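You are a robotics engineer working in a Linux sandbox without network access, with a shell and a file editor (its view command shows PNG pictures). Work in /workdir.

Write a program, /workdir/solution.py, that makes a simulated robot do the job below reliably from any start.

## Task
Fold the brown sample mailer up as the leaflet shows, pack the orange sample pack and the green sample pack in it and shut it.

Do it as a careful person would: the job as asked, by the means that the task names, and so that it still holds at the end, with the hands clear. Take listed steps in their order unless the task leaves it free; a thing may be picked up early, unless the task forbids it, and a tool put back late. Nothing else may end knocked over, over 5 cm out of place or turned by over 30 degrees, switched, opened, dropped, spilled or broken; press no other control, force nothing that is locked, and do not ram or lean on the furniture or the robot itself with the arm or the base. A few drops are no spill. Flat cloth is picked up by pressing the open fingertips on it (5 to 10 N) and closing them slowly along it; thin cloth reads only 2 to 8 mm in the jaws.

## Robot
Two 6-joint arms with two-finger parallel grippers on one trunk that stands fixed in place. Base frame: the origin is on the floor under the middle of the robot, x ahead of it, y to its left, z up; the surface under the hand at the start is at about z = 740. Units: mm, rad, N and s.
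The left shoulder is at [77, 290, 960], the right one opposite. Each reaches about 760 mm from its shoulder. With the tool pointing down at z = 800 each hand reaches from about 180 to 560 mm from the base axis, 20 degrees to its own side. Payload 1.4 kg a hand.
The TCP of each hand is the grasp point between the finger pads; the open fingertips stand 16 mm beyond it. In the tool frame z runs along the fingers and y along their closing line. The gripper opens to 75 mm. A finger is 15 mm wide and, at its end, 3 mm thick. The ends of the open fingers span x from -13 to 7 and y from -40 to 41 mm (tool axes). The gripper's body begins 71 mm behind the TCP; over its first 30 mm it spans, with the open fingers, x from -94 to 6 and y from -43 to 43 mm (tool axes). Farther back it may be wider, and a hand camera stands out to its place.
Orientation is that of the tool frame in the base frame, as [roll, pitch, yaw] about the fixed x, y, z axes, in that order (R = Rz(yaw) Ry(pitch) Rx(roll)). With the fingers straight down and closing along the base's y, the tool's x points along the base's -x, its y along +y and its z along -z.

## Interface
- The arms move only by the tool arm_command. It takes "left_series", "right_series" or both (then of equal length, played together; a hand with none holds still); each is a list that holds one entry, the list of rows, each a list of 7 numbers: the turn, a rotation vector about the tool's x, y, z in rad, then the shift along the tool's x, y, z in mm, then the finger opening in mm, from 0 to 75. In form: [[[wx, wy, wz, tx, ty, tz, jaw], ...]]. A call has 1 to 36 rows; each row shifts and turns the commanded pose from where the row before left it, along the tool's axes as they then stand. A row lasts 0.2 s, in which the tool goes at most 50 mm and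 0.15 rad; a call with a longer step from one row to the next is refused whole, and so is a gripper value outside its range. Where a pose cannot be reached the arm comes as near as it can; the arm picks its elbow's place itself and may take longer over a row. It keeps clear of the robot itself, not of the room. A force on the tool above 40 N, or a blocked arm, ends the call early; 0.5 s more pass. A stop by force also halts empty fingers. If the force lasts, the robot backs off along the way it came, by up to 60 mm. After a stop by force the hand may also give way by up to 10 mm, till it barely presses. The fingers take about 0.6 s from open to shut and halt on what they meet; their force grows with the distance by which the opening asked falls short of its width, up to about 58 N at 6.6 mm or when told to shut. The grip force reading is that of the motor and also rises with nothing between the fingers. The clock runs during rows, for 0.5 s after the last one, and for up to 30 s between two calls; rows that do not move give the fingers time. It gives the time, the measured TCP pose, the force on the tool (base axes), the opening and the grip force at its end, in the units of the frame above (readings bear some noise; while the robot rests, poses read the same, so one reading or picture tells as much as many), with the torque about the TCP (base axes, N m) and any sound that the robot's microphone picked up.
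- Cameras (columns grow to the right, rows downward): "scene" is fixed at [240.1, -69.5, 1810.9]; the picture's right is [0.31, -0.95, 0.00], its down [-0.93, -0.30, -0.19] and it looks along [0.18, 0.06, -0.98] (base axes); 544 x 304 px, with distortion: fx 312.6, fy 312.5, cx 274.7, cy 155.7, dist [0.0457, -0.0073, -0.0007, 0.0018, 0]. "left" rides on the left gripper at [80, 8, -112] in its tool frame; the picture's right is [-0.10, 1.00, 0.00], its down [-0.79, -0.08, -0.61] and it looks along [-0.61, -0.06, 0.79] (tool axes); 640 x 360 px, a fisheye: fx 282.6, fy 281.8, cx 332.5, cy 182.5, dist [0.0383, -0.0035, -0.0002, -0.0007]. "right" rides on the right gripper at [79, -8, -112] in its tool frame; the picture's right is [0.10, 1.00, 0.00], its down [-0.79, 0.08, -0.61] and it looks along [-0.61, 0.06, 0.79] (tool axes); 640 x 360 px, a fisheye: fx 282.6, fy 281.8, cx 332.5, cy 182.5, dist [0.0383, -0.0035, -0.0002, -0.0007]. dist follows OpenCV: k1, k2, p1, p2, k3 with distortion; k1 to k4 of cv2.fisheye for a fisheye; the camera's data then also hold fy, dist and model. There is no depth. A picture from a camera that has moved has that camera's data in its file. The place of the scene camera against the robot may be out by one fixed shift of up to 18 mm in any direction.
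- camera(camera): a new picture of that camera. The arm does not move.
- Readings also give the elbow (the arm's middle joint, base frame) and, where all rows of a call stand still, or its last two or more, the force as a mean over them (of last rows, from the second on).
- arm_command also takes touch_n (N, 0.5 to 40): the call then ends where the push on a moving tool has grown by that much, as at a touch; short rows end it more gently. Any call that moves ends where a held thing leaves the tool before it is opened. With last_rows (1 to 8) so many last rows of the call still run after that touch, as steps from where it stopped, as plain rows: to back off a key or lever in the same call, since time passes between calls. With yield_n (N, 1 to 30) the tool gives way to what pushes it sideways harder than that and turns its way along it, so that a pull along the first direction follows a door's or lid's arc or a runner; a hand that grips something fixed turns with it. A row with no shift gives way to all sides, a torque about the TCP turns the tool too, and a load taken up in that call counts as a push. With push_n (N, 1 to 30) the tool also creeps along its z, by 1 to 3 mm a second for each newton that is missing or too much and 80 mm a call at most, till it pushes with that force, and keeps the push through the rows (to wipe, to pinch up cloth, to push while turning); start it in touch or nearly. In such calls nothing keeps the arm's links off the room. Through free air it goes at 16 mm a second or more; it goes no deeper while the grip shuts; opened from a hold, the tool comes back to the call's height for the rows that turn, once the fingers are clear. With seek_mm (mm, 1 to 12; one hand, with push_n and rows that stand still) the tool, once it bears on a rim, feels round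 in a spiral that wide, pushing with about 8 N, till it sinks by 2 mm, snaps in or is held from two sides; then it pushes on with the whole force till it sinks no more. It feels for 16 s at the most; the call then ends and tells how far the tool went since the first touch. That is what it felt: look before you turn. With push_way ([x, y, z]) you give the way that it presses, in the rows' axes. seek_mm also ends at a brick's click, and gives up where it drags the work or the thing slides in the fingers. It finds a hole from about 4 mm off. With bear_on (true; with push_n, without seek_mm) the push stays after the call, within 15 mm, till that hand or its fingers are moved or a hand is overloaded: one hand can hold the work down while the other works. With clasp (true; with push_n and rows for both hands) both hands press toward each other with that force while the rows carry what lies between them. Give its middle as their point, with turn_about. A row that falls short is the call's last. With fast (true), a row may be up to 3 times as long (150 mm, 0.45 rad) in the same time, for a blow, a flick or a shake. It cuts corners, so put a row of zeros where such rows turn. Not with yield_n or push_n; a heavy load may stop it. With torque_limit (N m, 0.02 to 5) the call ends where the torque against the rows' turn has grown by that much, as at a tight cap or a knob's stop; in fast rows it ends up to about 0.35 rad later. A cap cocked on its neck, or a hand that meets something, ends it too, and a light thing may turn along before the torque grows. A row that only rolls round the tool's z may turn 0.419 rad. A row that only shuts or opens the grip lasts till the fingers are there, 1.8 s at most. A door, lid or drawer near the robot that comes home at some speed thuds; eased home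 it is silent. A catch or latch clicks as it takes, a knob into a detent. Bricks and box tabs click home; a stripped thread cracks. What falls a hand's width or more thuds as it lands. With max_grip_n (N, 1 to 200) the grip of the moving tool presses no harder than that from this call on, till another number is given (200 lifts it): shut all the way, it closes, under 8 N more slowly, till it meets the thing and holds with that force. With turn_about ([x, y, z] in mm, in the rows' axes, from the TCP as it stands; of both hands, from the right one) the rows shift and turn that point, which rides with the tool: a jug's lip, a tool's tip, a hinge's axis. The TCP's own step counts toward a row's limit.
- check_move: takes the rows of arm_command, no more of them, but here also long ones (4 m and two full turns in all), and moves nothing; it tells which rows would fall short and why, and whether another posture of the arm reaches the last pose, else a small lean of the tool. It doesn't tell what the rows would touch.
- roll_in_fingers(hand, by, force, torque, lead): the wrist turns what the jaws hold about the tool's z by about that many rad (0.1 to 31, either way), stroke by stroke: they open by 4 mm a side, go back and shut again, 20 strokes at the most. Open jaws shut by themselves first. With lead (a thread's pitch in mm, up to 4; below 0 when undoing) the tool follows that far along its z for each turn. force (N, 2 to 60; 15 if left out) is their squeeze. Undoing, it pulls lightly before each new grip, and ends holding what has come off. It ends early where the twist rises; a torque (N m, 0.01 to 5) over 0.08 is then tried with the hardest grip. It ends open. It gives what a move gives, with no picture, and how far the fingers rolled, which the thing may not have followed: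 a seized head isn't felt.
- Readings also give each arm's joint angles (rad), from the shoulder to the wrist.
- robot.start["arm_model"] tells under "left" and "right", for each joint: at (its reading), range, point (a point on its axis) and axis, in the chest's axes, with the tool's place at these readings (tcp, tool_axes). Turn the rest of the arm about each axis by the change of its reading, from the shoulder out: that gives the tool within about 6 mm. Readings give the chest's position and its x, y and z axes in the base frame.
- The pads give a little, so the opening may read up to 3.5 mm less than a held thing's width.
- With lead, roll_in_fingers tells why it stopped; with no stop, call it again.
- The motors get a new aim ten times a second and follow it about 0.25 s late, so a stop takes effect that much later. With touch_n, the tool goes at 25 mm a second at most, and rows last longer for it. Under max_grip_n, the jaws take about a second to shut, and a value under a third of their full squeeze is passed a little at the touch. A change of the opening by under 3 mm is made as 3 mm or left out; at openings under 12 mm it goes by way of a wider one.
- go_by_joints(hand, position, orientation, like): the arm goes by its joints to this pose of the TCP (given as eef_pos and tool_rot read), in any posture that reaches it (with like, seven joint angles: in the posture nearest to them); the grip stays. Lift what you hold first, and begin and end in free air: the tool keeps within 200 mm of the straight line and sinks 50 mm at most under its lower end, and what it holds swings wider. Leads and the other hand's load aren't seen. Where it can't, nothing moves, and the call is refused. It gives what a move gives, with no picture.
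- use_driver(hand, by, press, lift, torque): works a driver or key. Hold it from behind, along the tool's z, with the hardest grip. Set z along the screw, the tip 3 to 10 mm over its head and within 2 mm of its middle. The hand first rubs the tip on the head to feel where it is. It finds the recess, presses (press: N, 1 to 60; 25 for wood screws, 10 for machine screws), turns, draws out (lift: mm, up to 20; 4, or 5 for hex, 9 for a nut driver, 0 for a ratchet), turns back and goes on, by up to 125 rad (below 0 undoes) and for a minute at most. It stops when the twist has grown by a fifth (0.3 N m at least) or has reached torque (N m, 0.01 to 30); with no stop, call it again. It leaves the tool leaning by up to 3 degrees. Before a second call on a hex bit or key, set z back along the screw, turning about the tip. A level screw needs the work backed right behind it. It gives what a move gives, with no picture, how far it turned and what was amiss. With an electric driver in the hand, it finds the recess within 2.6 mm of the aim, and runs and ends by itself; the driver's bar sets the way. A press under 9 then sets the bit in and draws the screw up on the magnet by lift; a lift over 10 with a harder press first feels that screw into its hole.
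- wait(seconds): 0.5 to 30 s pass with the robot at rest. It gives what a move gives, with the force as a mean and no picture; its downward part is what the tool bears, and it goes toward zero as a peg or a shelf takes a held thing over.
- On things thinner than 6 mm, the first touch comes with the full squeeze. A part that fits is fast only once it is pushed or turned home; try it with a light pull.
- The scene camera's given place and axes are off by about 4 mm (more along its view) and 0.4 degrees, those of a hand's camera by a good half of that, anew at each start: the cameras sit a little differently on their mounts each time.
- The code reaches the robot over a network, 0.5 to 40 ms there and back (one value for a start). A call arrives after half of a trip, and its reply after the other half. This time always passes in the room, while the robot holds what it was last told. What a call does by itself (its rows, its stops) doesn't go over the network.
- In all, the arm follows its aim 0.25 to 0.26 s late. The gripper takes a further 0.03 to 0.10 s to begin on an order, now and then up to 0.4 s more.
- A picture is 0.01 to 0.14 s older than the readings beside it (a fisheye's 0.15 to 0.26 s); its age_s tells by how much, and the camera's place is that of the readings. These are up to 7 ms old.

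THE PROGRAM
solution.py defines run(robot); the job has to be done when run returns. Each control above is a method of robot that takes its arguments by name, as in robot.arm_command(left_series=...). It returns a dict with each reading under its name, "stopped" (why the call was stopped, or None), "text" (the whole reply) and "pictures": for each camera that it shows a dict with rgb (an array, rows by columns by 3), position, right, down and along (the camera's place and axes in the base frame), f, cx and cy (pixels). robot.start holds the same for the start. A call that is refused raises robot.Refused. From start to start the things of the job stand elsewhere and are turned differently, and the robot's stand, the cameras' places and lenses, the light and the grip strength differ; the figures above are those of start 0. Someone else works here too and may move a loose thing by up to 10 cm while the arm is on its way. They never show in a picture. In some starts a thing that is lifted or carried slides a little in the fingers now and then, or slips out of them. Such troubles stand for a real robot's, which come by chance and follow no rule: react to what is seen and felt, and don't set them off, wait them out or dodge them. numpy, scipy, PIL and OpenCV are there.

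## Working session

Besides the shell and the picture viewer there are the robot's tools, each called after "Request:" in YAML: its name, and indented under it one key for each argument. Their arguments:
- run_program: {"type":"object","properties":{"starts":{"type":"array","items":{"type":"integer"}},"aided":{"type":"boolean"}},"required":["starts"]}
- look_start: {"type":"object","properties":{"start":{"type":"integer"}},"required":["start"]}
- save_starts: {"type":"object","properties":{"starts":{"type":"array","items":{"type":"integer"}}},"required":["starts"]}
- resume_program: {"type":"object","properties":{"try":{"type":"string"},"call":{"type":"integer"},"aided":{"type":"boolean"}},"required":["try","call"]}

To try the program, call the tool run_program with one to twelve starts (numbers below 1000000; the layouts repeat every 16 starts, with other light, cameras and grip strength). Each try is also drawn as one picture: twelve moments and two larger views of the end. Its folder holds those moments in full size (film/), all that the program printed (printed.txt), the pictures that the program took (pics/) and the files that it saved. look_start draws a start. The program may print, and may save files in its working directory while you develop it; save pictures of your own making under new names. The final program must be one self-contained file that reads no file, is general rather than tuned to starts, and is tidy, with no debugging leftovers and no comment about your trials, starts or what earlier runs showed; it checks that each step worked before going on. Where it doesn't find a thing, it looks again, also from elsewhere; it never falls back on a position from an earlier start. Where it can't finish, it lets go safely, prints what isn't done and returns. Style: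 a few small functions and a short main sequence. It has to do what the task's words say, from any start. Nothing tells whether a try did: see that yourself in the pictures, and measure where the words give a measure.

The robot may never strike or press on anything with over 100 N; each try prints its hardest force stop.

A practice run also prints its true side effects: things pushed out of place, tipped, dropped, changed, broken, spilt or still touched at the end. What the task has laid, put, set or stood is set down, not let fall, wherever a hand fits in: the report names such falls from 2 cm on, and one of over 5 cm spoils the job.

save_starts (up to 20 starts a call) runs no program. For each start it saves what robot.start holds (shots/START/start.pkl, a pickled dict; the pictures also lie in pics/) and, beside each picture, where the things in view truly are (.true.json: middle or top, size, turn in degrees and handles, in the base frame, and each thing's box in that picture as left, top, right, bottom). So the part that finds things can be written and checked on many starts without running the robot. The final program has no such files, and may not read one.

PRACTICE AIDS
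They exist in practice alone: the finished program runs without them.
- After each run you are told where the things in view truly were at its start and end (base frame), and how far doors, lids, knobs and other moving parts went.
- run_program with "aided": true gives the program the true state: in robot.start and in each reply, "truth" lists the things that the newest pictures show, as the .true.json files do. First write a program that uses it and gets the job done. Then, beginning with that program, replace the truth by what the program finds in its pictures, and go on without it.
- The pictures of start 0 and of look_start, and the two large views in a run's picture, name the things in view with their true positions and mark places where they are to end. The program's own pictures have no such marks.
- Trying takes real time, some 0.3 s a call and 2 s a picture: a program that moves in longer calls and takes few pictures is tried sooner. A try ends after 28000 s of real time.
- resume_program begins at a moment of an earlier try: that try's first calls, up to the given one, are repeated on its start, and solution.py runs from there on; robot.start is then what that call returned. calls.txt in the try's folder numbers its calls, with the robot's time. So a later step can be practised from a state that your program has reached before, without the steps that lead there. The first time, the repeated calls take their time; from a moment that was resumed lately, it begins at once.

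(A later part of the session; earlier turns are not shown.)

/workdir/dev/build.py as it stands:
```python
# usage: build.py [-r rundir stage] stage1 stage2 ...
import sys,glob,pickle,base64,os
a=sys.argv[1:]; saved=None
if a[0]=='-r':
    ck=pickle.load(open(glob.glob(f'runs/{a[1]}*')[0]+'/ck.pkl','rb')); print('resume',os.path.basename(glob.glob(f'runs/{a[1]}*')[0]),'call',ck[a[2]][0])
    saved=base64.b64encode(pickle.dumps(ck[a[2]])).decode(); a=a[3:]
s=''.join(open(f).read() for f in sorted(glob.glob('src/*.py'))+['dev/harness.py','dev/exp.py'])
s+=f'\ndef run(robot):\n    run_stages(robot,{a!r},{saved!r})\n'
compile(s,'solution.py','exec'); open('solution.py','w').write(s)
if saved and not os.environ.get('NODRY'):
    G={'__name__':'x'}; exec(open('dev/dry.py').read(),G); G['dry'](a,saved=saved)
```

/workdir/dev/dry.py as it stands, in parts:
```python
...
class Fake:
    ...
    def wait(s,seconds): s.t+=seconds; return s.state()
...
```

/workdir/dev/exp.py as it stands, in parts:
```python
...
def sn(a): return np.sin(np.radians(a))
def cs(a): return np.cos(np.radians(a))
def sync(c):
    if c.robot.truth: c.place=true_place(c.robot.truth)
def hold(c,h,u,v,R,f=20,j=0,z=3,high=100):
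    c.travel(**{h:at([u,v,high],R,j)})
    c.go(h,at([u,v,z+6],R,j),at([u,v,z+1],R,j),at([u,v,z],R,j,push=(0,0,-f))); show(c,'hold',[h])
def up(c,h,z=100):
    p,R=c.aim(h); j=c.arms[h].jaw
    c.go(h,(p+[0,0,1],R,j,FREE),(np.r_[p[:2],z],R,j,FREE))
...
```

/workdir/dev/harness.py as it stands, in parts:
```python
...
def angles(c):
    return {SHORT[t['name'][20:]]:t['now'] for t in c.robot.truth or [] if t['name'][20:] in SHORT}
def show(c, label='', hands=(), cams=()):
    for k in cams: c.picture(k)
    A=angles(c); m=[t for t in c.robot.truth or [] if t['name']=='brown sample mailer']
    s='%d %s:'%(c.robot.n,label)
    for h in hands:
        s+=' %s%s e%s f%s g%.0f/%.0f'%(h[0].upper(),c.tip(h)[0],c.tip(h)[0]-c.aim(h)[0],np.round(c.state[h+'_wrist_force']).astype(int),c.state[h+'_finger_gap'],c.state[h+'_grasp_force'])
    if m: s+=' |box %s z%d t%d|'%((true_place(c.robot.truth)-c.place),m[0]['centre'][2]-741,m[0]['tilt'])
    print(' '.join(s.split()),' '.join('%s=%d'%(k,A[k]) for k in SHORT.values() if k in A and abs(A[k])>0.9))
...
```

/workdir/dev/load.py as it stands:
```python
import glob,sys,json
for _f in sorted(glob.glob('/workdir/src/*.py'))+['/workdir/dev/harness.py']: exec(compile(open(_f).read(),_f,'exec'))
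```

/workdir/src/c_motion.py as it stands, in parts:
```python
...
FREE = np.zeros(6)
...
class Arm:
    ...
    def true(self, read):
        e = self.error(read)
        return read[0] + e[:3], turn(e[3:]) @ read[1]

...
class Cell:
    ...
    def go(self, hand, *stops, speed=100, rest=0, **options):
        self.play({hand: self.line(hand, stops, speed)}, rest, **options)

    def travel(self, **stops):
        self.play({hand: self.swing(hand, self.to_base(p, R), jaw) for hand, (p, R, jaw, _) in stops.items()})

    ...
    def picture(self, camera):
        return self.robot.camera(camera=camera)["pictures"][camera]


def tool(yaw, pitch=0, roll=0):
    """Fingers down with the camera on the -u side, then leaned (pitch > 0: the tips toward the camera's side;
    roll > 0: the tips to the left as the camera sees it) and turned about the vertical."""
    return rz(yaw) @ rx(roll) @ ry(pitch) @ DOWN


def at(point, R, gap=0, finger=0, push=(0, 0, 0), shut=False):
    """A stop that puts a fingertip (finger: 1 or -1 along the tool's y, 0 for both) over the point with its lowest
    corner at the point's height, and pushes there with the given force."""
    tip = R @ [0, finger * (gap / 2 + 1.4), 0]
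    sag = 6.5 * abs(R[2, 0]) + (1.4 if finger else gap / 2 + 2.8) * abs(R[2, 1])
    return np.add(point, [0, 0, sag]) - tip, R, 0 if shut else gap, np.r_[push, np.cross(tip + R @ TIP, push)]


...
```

```bash
cd /workdir && cat src/b_vision.py; cat dev/dry.py; cat dev/p.sh; cat dev/q.py; ls runs | tail -60 | tr '\n' ' '; ls shots start0/pics
```

```text
# ---------------------------------------------------------------- the flat blank
# Mailer frame: origin on the table under the middle of the floor panel, u toward the lid, v to the left.

HALF_OUTLINE = [(-113.5, 3), (-117, 8), (-124, 10), (-124, 94), (-122.2, 94.5), (-119.6, 127.3), (-106.3, 151.3),
                (-68, 151.3), (-65, 148), (-63, 148), (-63, 161), (-59.1, 161.1), (-56, 227.8), (-46, 227.8),
                (-45, 231), (-21, 231), (-20, 227.8), (20, 227.8), (21, 231), (45, 231), (46, 227.8), (56, 227.8),
                (59.1, 161.1), (63, 161), (63, 148), (65, 148), (68, 151.3), (106.3, 151.3), (119.9, 127.3),
                (122.4, 94.5), (127.5, 93), (129, 98), (138, 112.5), (157.5, 129.2), (178.3, 140.4),
                (218.2, 140.4), (237.4, 87.3), (244, 86), (244.1, 82.8), (284, 81.8), (295, 74.6), (300.4, 62.5)]
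OUTLINE = np.r_[HALF_OUTLINE, np.array(HALF_OUTLINE)[::-1] * [1, -1]]
SLOT = np.array([(-12.3, -2.2), (12.3, -2.2), (12.3, 2.2), (-12.3, 2.2)])
SLOTS = [SLOT + (u, v) for u in (-32.3, 32.3) for v in (-90.9, 90.9)]
MOUNT = {"left": (np.array([80.3, 7.8, -112]), turn(np.radians([-28.43, -31.39, 91.8]))),
         "right": (np.array([79.2, -8.5, -112]), turn(np.radians([-30.57, -27.74, 81.1])))}


def edge_samples(polygons, step=4.0):
    """Points along the polygons' sides, and the directions there that lead off the card."""
    points, normals = [], []
    for polygon in polygons:
        for a, b in zip(polygon, np.roll(polygon, -1, 0)):
            n = int(norm(b - a) // step)
            for i in range(n):
                points.append([*(a + (b - a) * (i + 0.5) / n), CARD])
                normals.append(np.array([a[1] - b[1], b[0] - a[0], 0]) / norm(b - a))
    return np.array(points), np.array(normals)


def camera_mount(hand, pics):
    """The camera's pose in the tool frame, from where it sees the two open fingertips."""
    grey = np.max([p["rgb"].mean(2) for p in pics], 0).astype(np.float32)
    tips = []
    for y in (-39.6, 39.6):
        u, v = project(pics[0], MOUNT[hand], [6.5, y, 15.3]).astype(int)
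        window = cv2.resize(grey[v - 22:v + 23, u - 22:u + 23], None, fx=5, fy=5, interpolation=cv2.INTER_CUBIC)
        dark = (window < (np.median(window) + window.min()) / 2).astype(np.uint8)
        _, labels, stats, _ = cv2.connectedComponentsWithStats(dark)
        rows, cols = np.nonzero(labels == 1 + stats[1:, 4].argmax())
        near = (rows > rows.min() + 5) & (rows < rows.min() + 25)
        tips.append([u - 22.4 + cols[near].mean() / 5, v - 22.4 + rows.min() / 5])
    d = rays(pics[0], MOUNT[hand], tips)
    depth = np.linalg.lstsq(np.c_[-d[0], d[1]], [0, 79.2, 0], rcond=None)[0]
    return [6.5, 0, 15.3] - depth @ d / 2, MOUNT[hand][1]


def brownness(rgb):
    c = rgb.astype(np.float32)
    return (c[..., 0] - c[..., 2]) / (c.sum(-1) + 60)


def find_blank(pic, pose):
    """Rough place (x, y, yaw) of the flat blank in one picture, and how well its shape matches there."""
    res = 5.0
    xs, ys = np.arange(-150, 950, res), np.arange(-700, 700, res)
    view = top_view(pic, pose, xs, ys, TABLE + CARD)
    brown, seen = brownness(view), view.max(2) > 70
    brown = (np.clip((brown - np.percentile(brown[seen], 40)) / 0.05, 0, 1) * 2 - 1) * seen
    best = (-1, None)
    for yaw in range(-180, 180, 3):
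        shape = cv2.fillPoly(np.zeros((141, 141), np.uint8),
                             [np.round((OUTLINE @ rz(yaw)[:2, :2].T)[:, ::-1] / res + 70).astype(np.int32)], 1)
        rim = cv2.dilate(shape, np.ones((9, 9))) - shape
        score = cv2.matchTemplate(brown.astype(np.float32), np.float32(shape / shape.sum() - rim / rim.sum()),
                                  cv2.TM_CCORR) / 2
        i, j = np.unravel_index(score.argmax(), score.shape)
        if score[i, j] > best[0]:
            best = score[i, j], np.array([xs[i + 70], ys[j + 70], yaw])
    return best[1], best[0]


def match_edges(pic, pose, points, normals, reach):
    """For each model point the strongest brown-to-grey step within reach pixels along its normal."""
    c = cv2.GaussianBlur(pic["rgb"].astype(np.float32), (0, 0), 0.7)
    dark = cv2.morphologyEx(np.uint8(c[..., 0] < 110), cv2.MORPH_OPEN, np.ones((7, 7)))
    warmth = np.where(cv2.dilate(dark, np.ones((9, 9))), np.nan, c[..., 0] - c[..., 2])
    uv = project(pic, pose, points)
    n = (project(pic, pose, points + np.cross(normals, [0, 0, 1])) - uv)[:, ::-1] * [-1, 1]
    n *= (np.sign(((project(pic, pose, points + normals) - uv) * n).sum(1)) / norm(n, axis=1))[:, None]
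    s = np.arange(-reach - 2, reach + 2.01, 0.5)
    X = uv[:, None] + n[:, None] * s[:, None]
    w = map_coordinates(warmth, [X[..., 1], X[..., 0]], order=1, cval=np.nan)
    step = np.nan_to_num(w[:, :-6] + w[:, 1:-5] + w[:, 2:-4] - w[:, 4:-2] - w[:, 5:-1] - w[:, 6:]) / 3
    i, k = np.arange(len(uv)), step[:, 1:-1].argmax(1) + 1
    a, b, c = step[i, k - 1], step[i, k], step[i, k + 1]
    offset = s[3 + k] + 0.25 * np.clip((c - a) / np.maximum(2 * b - a - c, 1e-6), -1, 1)
    return uv + n * offset[:, None], n, (b > 12) & (b >= np.maximum(a, c)) & (np.minimum(a, c) > 0)


def fit_camera(pic, pose, points, normals, reaches=(40, 25, 15, 8, 4, 2)):
    """Camera pose in the mailer frame that lays the model's edges on the picture's; also the matches."""
    for reach in reaches:
        uv, n, ok = match_edges(pic, pose, points, normals, reach)

        def moved(x):
            return pose[0] + x[:3], turn(x[3:] / 300) @ pose[1]

        fit = least_squares(lambda x: np.r_[((project(pic, moved(x), points[ok]) - uv[ok]) * n[ok]).sum(1), x * 0.02],
                            np.zeros(6), loss="cauchy", f_scale=reach / 6)
        pose = moved(fit.x)
    ok[ok] = abs(fit.fun[:-6]) < 1
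    return pose, (points[ok], uv[ok], n[ok])

# ideal robot; prints limits and clearances.  usage: dry.py x y yaw stage...
exec(open('/workdir/dev/load.py').read()); exec(open('/workdir/dev/model.py').read()); exec(open('/workdir/dev/exp.py').read())
import collections
GRID={}
for _n,(_,_,_,_o) in PANELS.items():
    _o=np.array(_o,np.float32); _g=[(u,v,1.5) for u in np.arange(-130,305,9.) for v in np.arange(-230,231,9.) if cv2.pointPolygonTest(_o,(u,v),False)>0]
    GRID[_n]=np.r_[np.array(_g).reshape(-1,3),edge_samples([_o.astype(float)],5)[0]]
class Fake:
    Refused=Exception; truth=None; n=0; dry=True; cell=None
    def __init__(s):
        s.pose={h:(np.array([290.0,420*SIDE[h],970]),DOWN) for h in SIDE}; s.jaw={h:75 for h in SIDE}; s.t=0; s.start=s.state(); s.worst={}
    def state(s):
        d={'stopped':None,'time':s.t,'text':'','pictures':{k:None for k in('left','right','scene')}}
        for h in SIDE:
            d[h+'_eef_pos']=s.pose[h][0]; d[h+'_tool_rot']=Rotation.from_matrix(s.pose[h][1]).as_euler('xyz'); d[h+'_finger_gap']=s.jaw[h]; d[h+'_wrist_force']=[0,0,0]
        return d
    def arm_command(s,**kw):
        hs=[h for h in SIDE if h+'_series' in kw]; s.n+=1; s.t+=0.5; c=s.cell
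        P={n:compose(c.frame(),p) for n,p in fold(getattr(c,'angles',{})).items() if n}; X={n:GRID[n]@P[n][1].T+P[n][0] for n in P}; X={n:x for n,x in X.items() if x[:,2].max()>TABLE+25}
        for i in range(len(kw[hs[0]+'_series'][0])):
            s.t+=0.2; w={}
            for h in hs:
                r=kw[h+'_series'][0][i]; s.pose[h]=compose(s.pose[h],(np.array(r[3:6]),turn(r[:3]))); s.jaw[h]=r[6]
                w['body']=min(w.get('body',999),body_gap(SIDE[h],s.pose[h],r[6])); w['room'+h[0]]=joints_for(SIDE[h],s.pose[h])[1]
                true=c.arms[h].aims.pop(0); w['table']=min(w.get('table',999),table_gap(SIDE[h],true,r[6])+6)
                a,b,rad=arm_caps(SIDE[h],true,r[6])
                for n,x in X.items():
                    D=segd(a[:,None],b[:,None],x[None],x[None])-rad[:,None]; k=D.min(1).argmin()
                    w[h[0]+('fin' if k<6 else 'cam' if k in(11,12) else 'body')+':'+n]=D.min()+9
            w['arm']=arm_gap(s.pose['left'],s.jaw['left'],s.pose['right'],s.jaw['right'])
            for k in w: s.worst[k]=min(s.worst.get(k,999),w[k])
        return s.state()
    def wait(s,seconds): s.t+=seconds; return s.state()
    def camera(s,camera): return s.state()
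_row=Arm.row
def row(s,pose,jaw,load): s.__dict__.setdefault('aims',[]).append(pose); return _row(s,pose,jaw,load)
Arm.row=row
Cell.settle=lambda *a,**k:None
def show(c,label='',hands=(),cams=()):
    bad={k:int(v)-9*(':' in k)-6*(k=='table') for k,v in c.robot.worst.items() if v<(12 if k[:4]!='room' else 5)}
    if bad: print(label,str(bad).replace("'",''))
    c.robot.worst={}
def angles(c): return collections.defaultdict(float)
def dry(stages,place=None,saved=None):
    c=Cell(Fake()); c.robot.cell=c
    if saved:
        n,blob=pickle.loads(base64.b64decode(saved)); d,arms,st=pickle.loads(blob); c.__dict__.update(d)
        for h in arms: c.arms[h].__dict__.update(arms[h]); c.robot.pose[h]=c.arms[h].told; c.robot.jaw[h]=c.arms[h].jaw
        c.state=c.robot.state()
    else: c.place=np.array(place,float)
    for name in stages: eval(name if '(' in name else name+'(c)'); show(c,'end '+name)
    print('time',round(c.robot.t))
if __name__=='__main__': dry(sys.argv[4:],sys.argv[1:4])
#!/bin/bash
# p.sh run [from [to]] : printed lines without the noise
grep -v '^==' /workdir/runs/$1*/printed.txt | grep -v ' after ' | sed -n "${2:-1},${3:-999}p" | cut -c1-${4:-230}
# q.py "x,y,yaw" hand "stop expr"...
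exec(open('/workdir/dev/load.py').read()); exec(open('/workdir/dev/model.py').read())
x,y,w=eval(sys.argv[1]); s=SIDE[sys.argv[2]]
for e in sys.argv[3:]:
    p,R,j,_=eval(e); P=compose((np.array([x,y,740.]),rz(w)),(p-R@TIP,R)); q,r=joints_for(s,P); print(e,q.round(),round(r),'body',round(body_gap(s,P,j)),'table',round(table_gap(s,P,j)))
002_start0 003_start0 004_start0 004_start10 004_start14 005_start0 006_start0 007_start0 008_start0 009_start0 010_start14 011_start14 012_start14 013_start14 014_start14 015_start14 016_start14 017_start14 018_start14 019_start14 020_start14 021_start14 022_start15 023_start15 024_start15 025_start15 026_start15 027_start15 028_start15 029_start15 030_start15 031_start15 032_start15 033_start15 034_start15 035_start15 036_start15 037_start15 038_start15 039_start15 040_start15 041_start15 042_start15 043_start15 044_start15 045_start15 046_start15 047_start15 048_start15 049_start15 050_start15 051_start15 052_start15 053_start15 shots:
0
1
10
11
12
13
14
15
2
3
4
5
6
7
8
9

start0/pics:
000_left.json
000_left.png
000_right.json
000_right.png
000_scene.json
000_scene.png
```

View /workdir/start0/pics/000_scene.png

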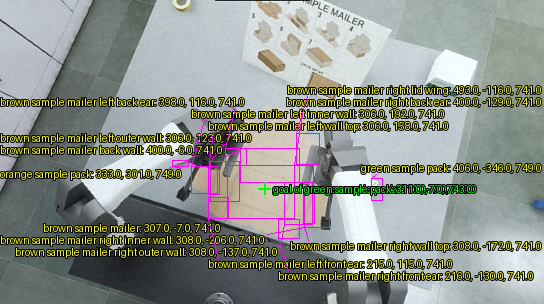

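```bash
cd /workdir && python3 -c "
import json,glob
f=glob.glob('shots/0/**/*.true.json',recursive=True)
print(f)
d=json.load(open(f[0]))
print(type(d))
L=d if isinstance(d,list) else d.get('things',d)
for t in L[:30]: print(json.dumps(t)[:700])
" | cut -c1-600 | head -30
```

```text
['shots/0/pics/000_scene.true.json', 'shots/0/pics/000_right.true.json', 'shots/0/pics/000_left.true.json']
<class 'dict'>
{"name": "brown sample mailer", "centre": [307.0, -7.0, 741.0], "size": [196.0, 123.0, 3.0], "yaw": -90.0, "tilt": 0, "foot_top_z": [740.0, 743.0], "box": [227, 165, 294, 218]}
{"name": "orange sample pack", "centre": [333.0, 301.0, 749.0], "size": [100.0, 45.0, 19.0], "yaw": -58.0, "tilt": 0, "foot_top_z": [740.0, 759.0], "box": [172, 160, 188, 166]}
{"name": "brown sample mailer inside", "top": [311.0, -7.0, 743.0], "size": [152.0, 96.0], "yaw": -90.0}
{"name": "green sample pack", "centre": [406.0, -346.0, 749.0], "size": [100.0, 45.0, 19.0], "yaw": 161.0, "tilt": 0, "foot_top_z": [740.0, 759.0], "box": [371, 178, 382, 200]}
{"name": "brown sample mailer left outer wall", "centre": [306.0, 123.0, 741.0], "moves": "turns", "axis": [1.0, 0.01, 0.0], "pivot": [307.0, 91.0, 741.0], "now": 0.0, "shut_open": [90.0, 0.0], "box": [210, 161, 239, 201]}
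{"name": "brown sample mailer left wall top", "centre": [306.0, 158.0, 741.0], "moves": "turns", "axis": [1.0, 0.01, 0.0], "pivot": [306.0, 154.0, 741.0], "now": 0.0, "shut_open": [90.0, 0.0], "box": [208, 169, 219, 194]}
{"name": "brown sample mailer right wall top", "centre": [308.0, -172.0, 741.0], "moves": "turns", "axis": [-1.0, -0.01, 0.0], "pivot": [308.0, -168.0, 741.0], "now": 0.0, "shut_open": [90.0, 0.0], "box": [303, 189, 314, 223]}
{"name": "brown sample mailer right inner wall", "centre": [308.0, -206.0, 741.0], "handles": [[308.0, -229.0, 741.0]], "moves": "turns", "axis": [-1.0, -0.01, 0.0], "pivot": [308.0, -175.0, 741.0], "now": 0.0, "shut_open": [90.0, 0.0], "box": [304, 189, 329, 227]}
{"name": "brown sample mailer right outer wall", "centre": [308.0, -137.0, 741.0], "moves": "turns", "axis": [-1.0, -0.01, 0.0], "pivot": [308.0, -105.0, 741.0], "now": 0.0, "shut_open": [90.0, 0.0], "box": [284, 182, 312, 224]}
{"name": "brown sample mailer left inner wall", "centre": [306.0, 192.0, 741.0], "handles": [[306.0, 216.0, 741.0]], "moves": "turns", "axis": [1.0, 0.01, 0.0], "pivot": [306.0, 161.0, 741.0], "now": 0.0, "shut_open": [90.0, 0.0], "box": [191, 166, 217, 193]}
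{"name": "brown sample mailer right back ear", "centre": [400.0, -129.0, 741.0], "handles": [[396.0, -151.0, 741.0]], "moves": "turns", "axis": [-1.0, -0.01, 0.0], "pivot": [401.0, -101.0, 741.0], "now": 0.0, "shut_open": [90.0, 0.0], "box": [294, 165, 313, 186]}
{"name": "brown sample mailer left back ear", "centre": [398.0, 116.0, 741.0], "handles": [[394.0, 138.0, 741.0]], "moves": "turns", "axis": [1.0, 0.01, 0.0], "pivot": [400.0, 89.0, 741.0], "now": 0.0, "shut_open": [90.0, 0.0], "box": [225, 148, 246, 165]}
{"name": "brown sample mailer left front ear", "centre": [215.0, 115.0, 741.0], "handles": [[219.0, 137.0, 741.0]], "moves": "turns", "axis": [1.0, 0.01, 0.0], "pivot": [213.0, 88.0, 741.0], "now": -0.0, "shut_open": [90.0, 0.0], "box": [208, 197, 228, 218]}
{"name": "brown sample mailer right front ear", "centre": [216.0, -130.0, 741.0], "handles": [[220.0, -152.0, 741.0]], "moves": "turns", "axis": [-1.0, -0.01, 0.0], "pivot": [214.0, -102.0, 741.0], "now": -0.0, "shut_open": [90.0, 0.0], "box": [278, 219, 299, 238]}
{"name": "brown sample mailer right lid wing", "centre": [493.0, -116.0, 741.0], "handles": [[506.0, -139.0, 741.0]], "moves": "turns", "axis": [-1.0, -0.01, 0.0], "pivot": [490.0, -93.0, 741.0], "now": 0.0, "shut_open": [90.0, 0.0], "box": [296, 133, 319, 164]}
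{"name": "brown sample mailer back wall", "centre": [400.0, -6.0, 741.0], "moves": "turns", "axis": [0.01, -1.0, 0.0], "pivot": [369.0, -6.0, 741.0], "now": -0.0, "shut_open": [90.0, 0.0], "box": [240, 148, 299, 182]}
```

```bash
cd /workdir && cat >> dev/exp.py <<'EOF'
def front_hard(c):
    sync(c); h='right'; v=-25; R=tool(90,-35,-12)
    c.travel(right=at([-135,v,50],R),left=at([0,200,130],tool(-90,-35)))
    hold(c,'left',25,45,tool(-90,-35),25,high=70); sync(c)
    def arc(a,f=5):
        w=np.clip((a-60)/40,0,1); r=62-14*w
        return at([-61.5-r*cs(a)-4*sn(a),v,max(1,1.5+r*sn(a)-14*(1-w)-2*cs(a)*w)],R,push=f*np.array([(1-w+w*sn(a))*min(1,5/f),0,w*cs(a)]))
    c.go(h,at([-131,v,2],R)); c.go(h,*[arc(a) for a in np.arange(10,146,5)],speed=40); show(c,'over',[h],[h])
    c.go(h,arc(150,10),arc(160,15),speed=30); show(c,'over',[h],[h])
    c.go(h,arc(170,20),speed=30); show(c,'over',[h],[h])
    c.state=c.robot.wait(seconds=30); show(c,'dwell',[h],[h])
    c.go(h,*[(arc(a)[0]-[8,0,-8],R,0,FREE) for a in np.arange(145,55,-10)],speed=80); show(c,'out',[h],[h]); c.angles.update(front=73)
    c.state=c.robot.wait(seconds=10); show(c,'later',[h],[h])
    up(c,h); up(c,'left')
EOF
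python3 dev/build.py -r 046 back2 front_hard
```

```text
resume 046_start15 call 110
hold {lbody:tuck: -5, lbody:lid: -2, lbody:left wing: 1}
end front_hard {lbody:lid: -2, lbody:tuck: -5, lbody:left wing: 2}
time 64
```

Request:
resume_program:
  try: "046_start15"
  call: 110
  aided: true

```text
start 15: the program ran to its end; ended at 245 s after 19 calls; force stops 0; side effects: none; picture: runs/054_start15/film.png
truly, at the start (base frame, mm): brown sample mailer middle [391.0, 93.0, 741.0], turned -108.0 degrees; orange sample pack middle [458.0, 483.0, 749.0], turned 11.0 degrees; brown sample mailer inside top [394.0, 92.0, 743.0], turned -108.0 degrees; green sample pack middle [363.0, -279.0, 749.0], turned 155.0 degrees; brown sample mailer right inner wall middle [331.0, -96.0, 741.0], turned to 0.0 degrees (shut 90.0, open 0.0); brown sample mailer right wall top middle [341.0, -64.0, 741.0], turned to 0.0 degrees (shut 90.0, open 0.0); brown sample mailer right outer wall middle [352.0, -31.0, 741.0], turned to 0.0 degrees (shut 90.0, open 0.0); brown sample mailer left front ear middle [340.0, 238.0, 741.0], turned to -0.0 degrees (shut 90.0, open 0.0); brown sample mailer right front ear middle [266.0, 4.0, 741.0], turned to -0.0 degrees (shut 90.0, open 0.0); brown sample mailer right back ear middle [441.0, -51.0, 741.0], turned to 0.0 degrees (shut 90.0, open 0.0); brown sample mailer left outer wall middle [430.0, 217.0, 741.0], turned to 0.0 degrees (shut 90.0, open 0.0); brown sample mailer front wall middle [302.0, 121.0, 741.0], turned to 0.0 degrees (shut 90.0, open 0.0); brown sample mailer left wall top middle [440.0, 251.0, 741.0], turned to 0.0 degrees (shut 90.0, open 0.0); brown sample mailer left inner wall middle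 [451.0, 283.0, 741.0], turned to 0.0 degrees (shut 90.0, open 0.0); brown sample mailer right lid wing middle [534.0, -68.0, 741.0], turned to 0.0 degrees (shut 90.0, open 0.0); brown sample mailer left back ear middle [515.0, 183.0, 741.0], turned to 0.0 degrees (shut 90.0, open 0.0)
truly, at the end (base frame, mm): brown sample mailer middle [390.0, 29.0, 741.0], turned -92.0 degrees; orange sample pack middle [458.0, 483.0, 749.0], turned 11.0 degrees; brown sample mailer inside top [394.0, 29.0, 743.0], turned -92.0 degrees; green sample pack middle [363.0, -279.0, 749.0], turned 155.0 degrees; brown sample mailer left lid wing middle [490.0, 136.0, 860.0], turned to 15.8 degrees (shut 90.0, open 0.0); brown sample mailer lid middle [492.0, 26.0, 857.0], turned to 5.7 degrees (shut 90.0, open 0.0); brown sample mailer front wall middle [333.0, 31.0, 773.0], turned to 96.9 degrees (shut 90.0, open 0.0); brown sample mailer back wall middle [464.0, 27.0, 771.0], turned to 67.8 degrees (shut 90.0, open 0.0); brown sample mailer left back ear middle [467.0, 149.0, 769.0], turned to -1.0 degrees (shut 90.0, open 0.0); brown sample mailer right front ear middle [310.0, -83.0, 774.0], turned to -45.3 degrees (shut 90.0, open 0.0); brown sample mailer left outer wall middle [394.0, 159.0, 742.0], turned to 0.1 degrees (shut 90.0, open 0.0); brown sample mailer left front ear middle [317.0, 146.0, 774.0], turned to -45.3 degrees (shut 90.0, open 0.0); brown sample mailer tuck flap middle [517.0, 25.0, 942.0], turned to 0.0 degrees (shut 90.0, open 0.0); brown sample mailer left wall top middle [395.0, 194.0, 742.0], turned to -0.8 degrees (shut 90.0, open 0.0); brown sample mailer left inner wall middle [396.0, 227.0, 748.0], turned to 13.4 degrees (shut 90.0, open 0.0);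 brown sample mailer right outer wall middle [386.0, -101.0, 741.0], turned to -0.0 degrees (shut 90.0, open 0.0)
truly, parts that move: brown sample mailer right inner wall turns from 90 (shut) to 0 (open) degrees: 0 at the start, -0.3 to 36.6 on the way, 13.4 at the end; brown sample mailer right wall top turns from 90 (shut) to 0 (open) degrees: 0 at the start, -0.2 to 6.6 on the way, 1.3 at the end; brown sample mailer right outer wall turns from 90 (shut) to 0 (open) degrees: 0 at the start, -0.1 to 2.5 on the way, -0 at the end; brown sample mailer left front ear turns from 90 (shut) to 0 (open) degrees: -0 at the start, -78.9 to 0.1 on the way, -45.3 at the end; brown sample mailer right front ear turns from 90 (shut) to 0 (open) degrees: -0 at the start, -78.9 to 1.4 on the way, -45.3 at the end; brown sample mailer right back ear turns from 90 (shut) to 0 (open) degrees: 0 at the start, -4.3 to 0 on the way, -0.9 at the end; brown sample mailer left outer wall turns from 90 (shut) to 0 (open) degrees: 0 at the start, -0.1 to 0.7 on the way, 0.1 at the end; brown sample mailer front wall turns from 90 (shut) to 0 (open) degrees: 0 at the start, 0 to 161.7 on the way, 96.9 at the end
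== front_hard call 110 t 178.8
113 hold: L[14.2 51.1 -4.9] e[-10.8 6.1 -11.6] f[ 1 1 28] g0/43 |box [ 0.1 -0.1 -0.1] z0 t0| Li=13 F=13 B=67 RFe=1 LBe=-1 lid=5 Lw=15
116 over: R[-21.9 -25.3 36. ] e[ 2.5 -0.3 1.1] f[-7 -3 11] g0/41 |box [0.5 0. 0. ] z0 t0| Li=13 F=140 B=67 LFe=-9 RFe=-9 LBe=-1 lid=5 Lw=15
118 over: R[-19.6 -26.8 21.6] e[-1.8 -1.8 -2.4] f[-7 -5 25] g0/41 |box [0.5 0. 0. ] z0 t0| Rt=1 F=151 B=67 LFe=-39 RFe=-39 LBe=-1 lid=5 Lw=15
120 over: R[-18.1 -28.9 11.1] e[-3.2 -3.9 -4.9] f[-4 -3 25] g0/41 |box [0.5 0. 0. ] z0 t0| Rt=1 F=161 B=67 LFe=-78 RFe=-78 LBe=-1 lid=5 Lw=15
122 dwell: R[-17.7 -28.3 11.2] e[-2.8 -3.3 -4.9] f[-4 -3 27] g0/41 |box [0.5 0. 0. ] z0 t0| Rt=1 F=161 B=67 LFe=-78 RFe=-78 LBe=-1 lid=5 Lw=15
124 out: R[-97.8 -27.3 56.4] e[ 0.8 -2.3 0.4] f[ 2 2 -2] g0/40 |box [0.5 0. 0. ] z0 t0| Li=13 Rt=1 F=96 B=67 LFe=-45 RFe=-45 LBe=-1 lid=5 Lw=15
126 later: R[-97.1 -26.8 57.2] e[ 1.5 -1.8 1.2] f[ 2 2 -1] g0/40 |box [0.5 0. 0. ] z0 t0| Li=13 Rt=1 F=96 B=67 LFe=-45 RFe=-45 LBe=-1 lid=5 Lw=15
129 after front_hard: |box [0.5 0. 0. ] z0 t0| Li=13 F=96 B=67 LFe=-45 RFe=-45 LBe=-1 lid=5 Lw=15
```

```bash
cd /workdir && cat >> dev/exp.py <<'EOF'
def front_hard(c):
    sync(c); h='right'; v=-25; R=tool(90,-35,-12)
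    c.travel(right=at([-135,v,50],R),left=at([0,200,130],tool(-90,-35)))
    hold(c,'left',25,45,tool(-90,-35),25,high=70); sync(c)
    def arc(a,f=5):
        w=np.clip((a-60)/40,0,1); r=62-14*w
        return at([-61.5-r*cs(a)-4*sn(a),v,max(1,1.5+r*sn(a)-14*(1-w)-2*cs(a)*w)],R,push=f*np.array([(1-w+w*sn(a))*min(1,5/f),0,w*cs(a)]))
    c.go(h,at([-131,v,2],R)); a0=10
    for top,dw in ((145,0),(145,30),(145,30),(145,90),(153,0),(153,30)):
        c.go(h,*[arc(a,5+max(0,a-145)) for a in np.linspace(a0,top,12)],speed=40); a0=60
        show(c,'over',[],[h])
        for _ in range(dw//30): c.state=c.robot.wait(seconds=30)
        if dw: show(c,'dwell %d'%dw,[],[h])
        c.go(h,*[(arc(a)[0]-[8,0,-8],R,0,FREE) for a in np.arange(145,55,-10)],speed=80); show(c,'out',[],[h])
EOF
python3 dev/build.py -r 046 back2 front_hard
```

```text
resume 046_start15 call 110
hold {lbody:tuck: -5, lbody:lid: -2, lbody:left wing: 1}
time 226
```

Request:
resume_program:
  try: "046_start15"
  call: 110
  aided: true

```text
start 15: the program ran to its end; ended at 411 s after 39 calls; force stops 0; side effects: sample mailer is still touched; picture: runs/055_start15/film.png
truly, at the start (base frame, mm): brown sample mailer middle [391.0, 93.0, 741.0], turned -108.0 degrees; orange sample pack middle [458.0, 483.0, 749.0], turned 11.0 degrees; brown sample mailer inside top [394.0, 92.0, 743.0], turned -108.0 degrees; green sample pack middle [363.0, -279.0, 749.0], turned 155.0 degrees; brown sample mailer right inner wall middle [331.0, -96.0, 741.0], turned to 0.0 degrees (shut 90.0, open 0.0); brown sample mailer right wall top middle [341.0, -64.0, 741.0], turned to 0.0 degrees (shut 90.0, open 0.0); brown sample mailer right outer wall middle [352.0, -31.0, 741.0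], turned to 0.0 degrees (shut 90.0, open 0.0); brown sample mailer left front ear middle [340.0, 238.0, 741.0], turned to -0.0 degrees (shut 90.0, open 0.0); brown sample mailer right front ear middle [266.0, 4.0, 741.0], turned to -0.0 degrees (shut 90.0, open 0.0); brown sample mailer right back ear middle [441.0, -51.0, 741.0], turned to 0.0 degrees (shut 90.0, open 0.0); brown sample mailer left outer wall middle [430.0, 217.0, 741.0], turned to 0.0 degrees (shut 90.0, open 0.0); brown sample mailer front wall middle [302.0, 121.0, 741.0], turned to 0.0 degrees (shut 90.0, open 0.0); brown sample mailer left wall top middle [440.0, 251.0, 741.0], turned to 0.0 degrees (shut 90.0, open 0.0); brown sample mailer left inner wall middle [451.0, 283.0, 741.0], turned to 0.0 degrees (shut 90.0, open 0.0); brown sample mailer right lid wing middle [534.0, -68.0, 741.0], turned to 0.0 degrees (shut 90.0, open 0.0); brown sample mailer left back ear middle [515.0, 183.0, 741.0], turned to 0.0 degrees (shut 90.0, open 0.0)
truly, at the end (base frame, mm): brown sample mailer middle [391.0, 29.0, 741.0], turned -92.0 degrees; orange sample pack middle [458.0, 483.0, 749.0], turned 11.0 degrees; brown sample mailer inside top [395.0, 28.0, 743.0], turned -92.0 degrees; green sample pack middle [363.0, -279.0, 749.0], turned 155.0 degrees; brown sample mailer front wall middle [330.0, 30.0, 773.0], turned to 91.0 degrees (shut 90.0, open 0.0); brown sample mailer left outer wall middle [395.0, 159.0, 742.0], turned to 0.1 degrees (shut 90.0, open 0.0); brown sample mailer back wall middle [464.0, 26.0, 771.0], turned to 67.8 degrees (shut 90.0, open 0.0); brown sample mailer left back ear middle [468.0, 149.0, 769.0], turned to -0.9 degrees (shut 90.0, open 0.0); brown sample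 mailer right front ear middle [314.0, -89.0, 772.0], turned to -26.8 degrees (shut 90.0, open 0.0); brown sample mailer left wall top middle [396.0, 193.0, 742.0], turned to -0.8 degrees (shut 90.0, open 0.0); brown sample mailer left front ear middle [321.0, 150.0, 772.0], turned to -26.8 degrees (shut 90.0, open 0.0); brown sample mailer left lid wing middle [491.0, 135.0, 860.0], turned to 15.7 degrees (shut 90.0, open 0.0); brown sample mailer lid middle [493.0, 26.0, 857.0], turned to 5.7 degrees (shut 90.0, open 0.0); brown sample mailer left inner wall middle [397.0, 227.0, 748.0], turned to 13.4 degrees (shut 90.0, open 0.0); brown sample mailer right outer wall middle [387.0, -101.0, 741.0], turned to -0.0 degrees (shut 90.0, open 0.0); brown sample mailer right wall top middle [386.0, -136.0, 742.0], turned to 1.2 degrees (shut 90.0, open 0.0)
truly, parts that move: brown sample mailer right inner wall turns from 90 (shut) to 0 (open) degrees: 0 at the start, 0 to 13.4 on the way, 13.4 at the end; brown sample mailer right wall top turns from 90 (shut) to 0 (open) degrees: 0 at the start, 0 to 1.3 on the way, 1.2 at the end; brown sample mailer right outer wall turns from 90 (shut) to 0 (open) degrees: 0 at the start, 0 to 0 on the way, -0 at the end; brown sample mailer left front ear turns from 90 (shut) to 0 (open) degrees: -0 at the start, -49.9 to 0.1 on the way, -26.8 at the end; brown sample mailer right front ear turns from 90 (shut) to 0 (open) degrees: -0 at the start, -49.9 to 1.3 on the way, -26.8 at the end; brown sample mailer right back ear turns from 90 (shut) to 0 (open) degrees: 0 at the start, -0.9 to 0 on the way, -0.9 at the end; brown sample mailer left outer wall turns from 90 (shut) to 0 (open) degrees: 0 at the start, 0 to 0.1 on the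 way, 0.1 at the end; brown sample mailer front wall turns from 90 (shut) to 0 (open) degrees: 0 at the start, 0 to 152.3 on the way, 91 at the end
== front_hard call 110 t 178.8
113 hold: L[14.2 51.1 -4.9] e[-10.8 6.1 -11.6] f[ 1 1 28] g0/43 |box [ 0.1 -0.1 -0.1] z0 t0| Li=13 F=13 B=67 RFe=1 LBe=-1 lid=5 Lw=15
116 over: |box [0.5 0. 0. ] z0 t0| Li=13 F=139 B=67 LFe=-8 RFe=-8 LBe=-1 lid=5 Lw=15
118 out: |box [0.5 0. 0. ] z0 t0| Li=13 Rt=1 F=70 B=67 LBe=-1 lid=5 Lw=15
120 over: |box [0.5 0. 0. ] z0 t0| Li=13 F=138 B=67 LFe=-6 RFe=-6 LBe=-1 lid=5 Lw=15
122 dwell 30: |box [0.5 0. 0. ] z0 t0| Li=13 F=140 B=67 LFe=-10 RFe=-10 LBe=-1 lid=5 Lw=15
124 out: |box [0.5 0. 0. ] z0 t0| Li=13 Rt=1 F=83 B=67 LBe=-1 lid=5 Lw=15
126 over: |box [0.5 0. 0. ] z0 t0| Li=13 F=141 B=67 LFe=-11 RFe=-11 LBe=-1 lid=5 Lw=15
128 dwell 30: |box [0.5 0. 0. ] z0 t0| Li=13 F=143 B=67 LFe=-19 RFe=-19 lid=5 Lw=15
130 out: |box [0.5 0. 0. ] z0 t0| Li=13 Rt=1 F=85 B=67 LFe=-7 RFe=-7 lid=5 Lw=15
132 over: |box [0.5 0. 0. ] z0 t0| Li=13 F=142 B=67 LFe=-15 RFe=-15 lid=5 Lw=15
136 dwell 90: |box [ 1. -0.2 0. ] z0 t0| Li=13 F=143 B=67 LFe=-19 RFe=-19 lid=5 Lw=15
138 out: |box [ 1. -0.2 0. ] z0 t0| Li=13 Rt=1 F=85 B=67 LFe=-8 RFe=-8 lid=5 Lw=15
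140 over: |box [ 1. -0.2 0. ] z0 t0| Li=13 F=147 B=67 LFe=-26 RFe=-26 lid=5 Lw=15
142 out: |box [ 1. -0.2 0. ] z0 t0| Li=13 Rt=1 F=86 B=67 LFe=-13 RFe=-13 lid=5 Lw=15
144 over: |box [ 1. -0.2 0. ] z0 t0| Rt=1 F=148 B=67 LFe=-29 RFe=-29 lid=5 Lw=15
146 dwell 30: |box [ 1. -0.5 0.1] z0 t0| Rt=1 F=152 B=67 LFe=-49 RFe=-49 lid=5 Lw=15
148 out: |box [ 1. -0.5 0.1] z0 t0| Li=13 Rt=1 F=91 B=67 LFe=-26 RFe=-26 lid=5 Lw=15
149 after front_hard: |box [ 1. -0.5 0.1] z0 t0| Li=13 Rt=1 F=91 B=67 LFe=-26 RFe=-26 lid=5 Lw=15
```

```bash
cd /workdir && cat >> dev/exp.py <<'EOF'
def front_hard(c):
    sync(c); h='right'; v=-25; R=tool(90,-35,-12)
    c.travel(right=at([-135,v,50],R),left=at([0,200,130],tool(-90,-35)))
    hold(c,'left',25,45,tool(-90,-35),25,high=70); sync(c)
    def arc(a,f=5):
        w=np.clip((a-60)/40,0,1); r=62-14*w
        return at([-61.5-r*cs(a)-4*sn(a),v,max(1,1.5+r*sn(a)-14*(1-w)-2*cs(a)*w)],R,push=f*np.array([(1-w+w*sn(a))*min(1,5/f),0,w*cs(a)]))
    c.go(h,at([-131,v,2],R)); a0=10
    for top,dw in ((140,3),(140,6),(140,20),(185,15)):
        c.go(h,*[arc(a,5+max(0,a-145)/3) for a in np.linspace(a0,top,16)],speed=60); a0=60
        c.state=c.robot.wait(seconds=dw); c.picture(h); A=angles(c).get('F')
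        c.go(h,*[(arc(a)[0]-[8,0,-8],R,0,FREE) for a in np.arange(145,55,-10)],speed=80); c.picture(h); print(dw,A,angles(c).get('F'),angles(c).get('RFe'))
EOF
python3 dev/build.py begin front0 front_hard
```

```text
(no output)
```

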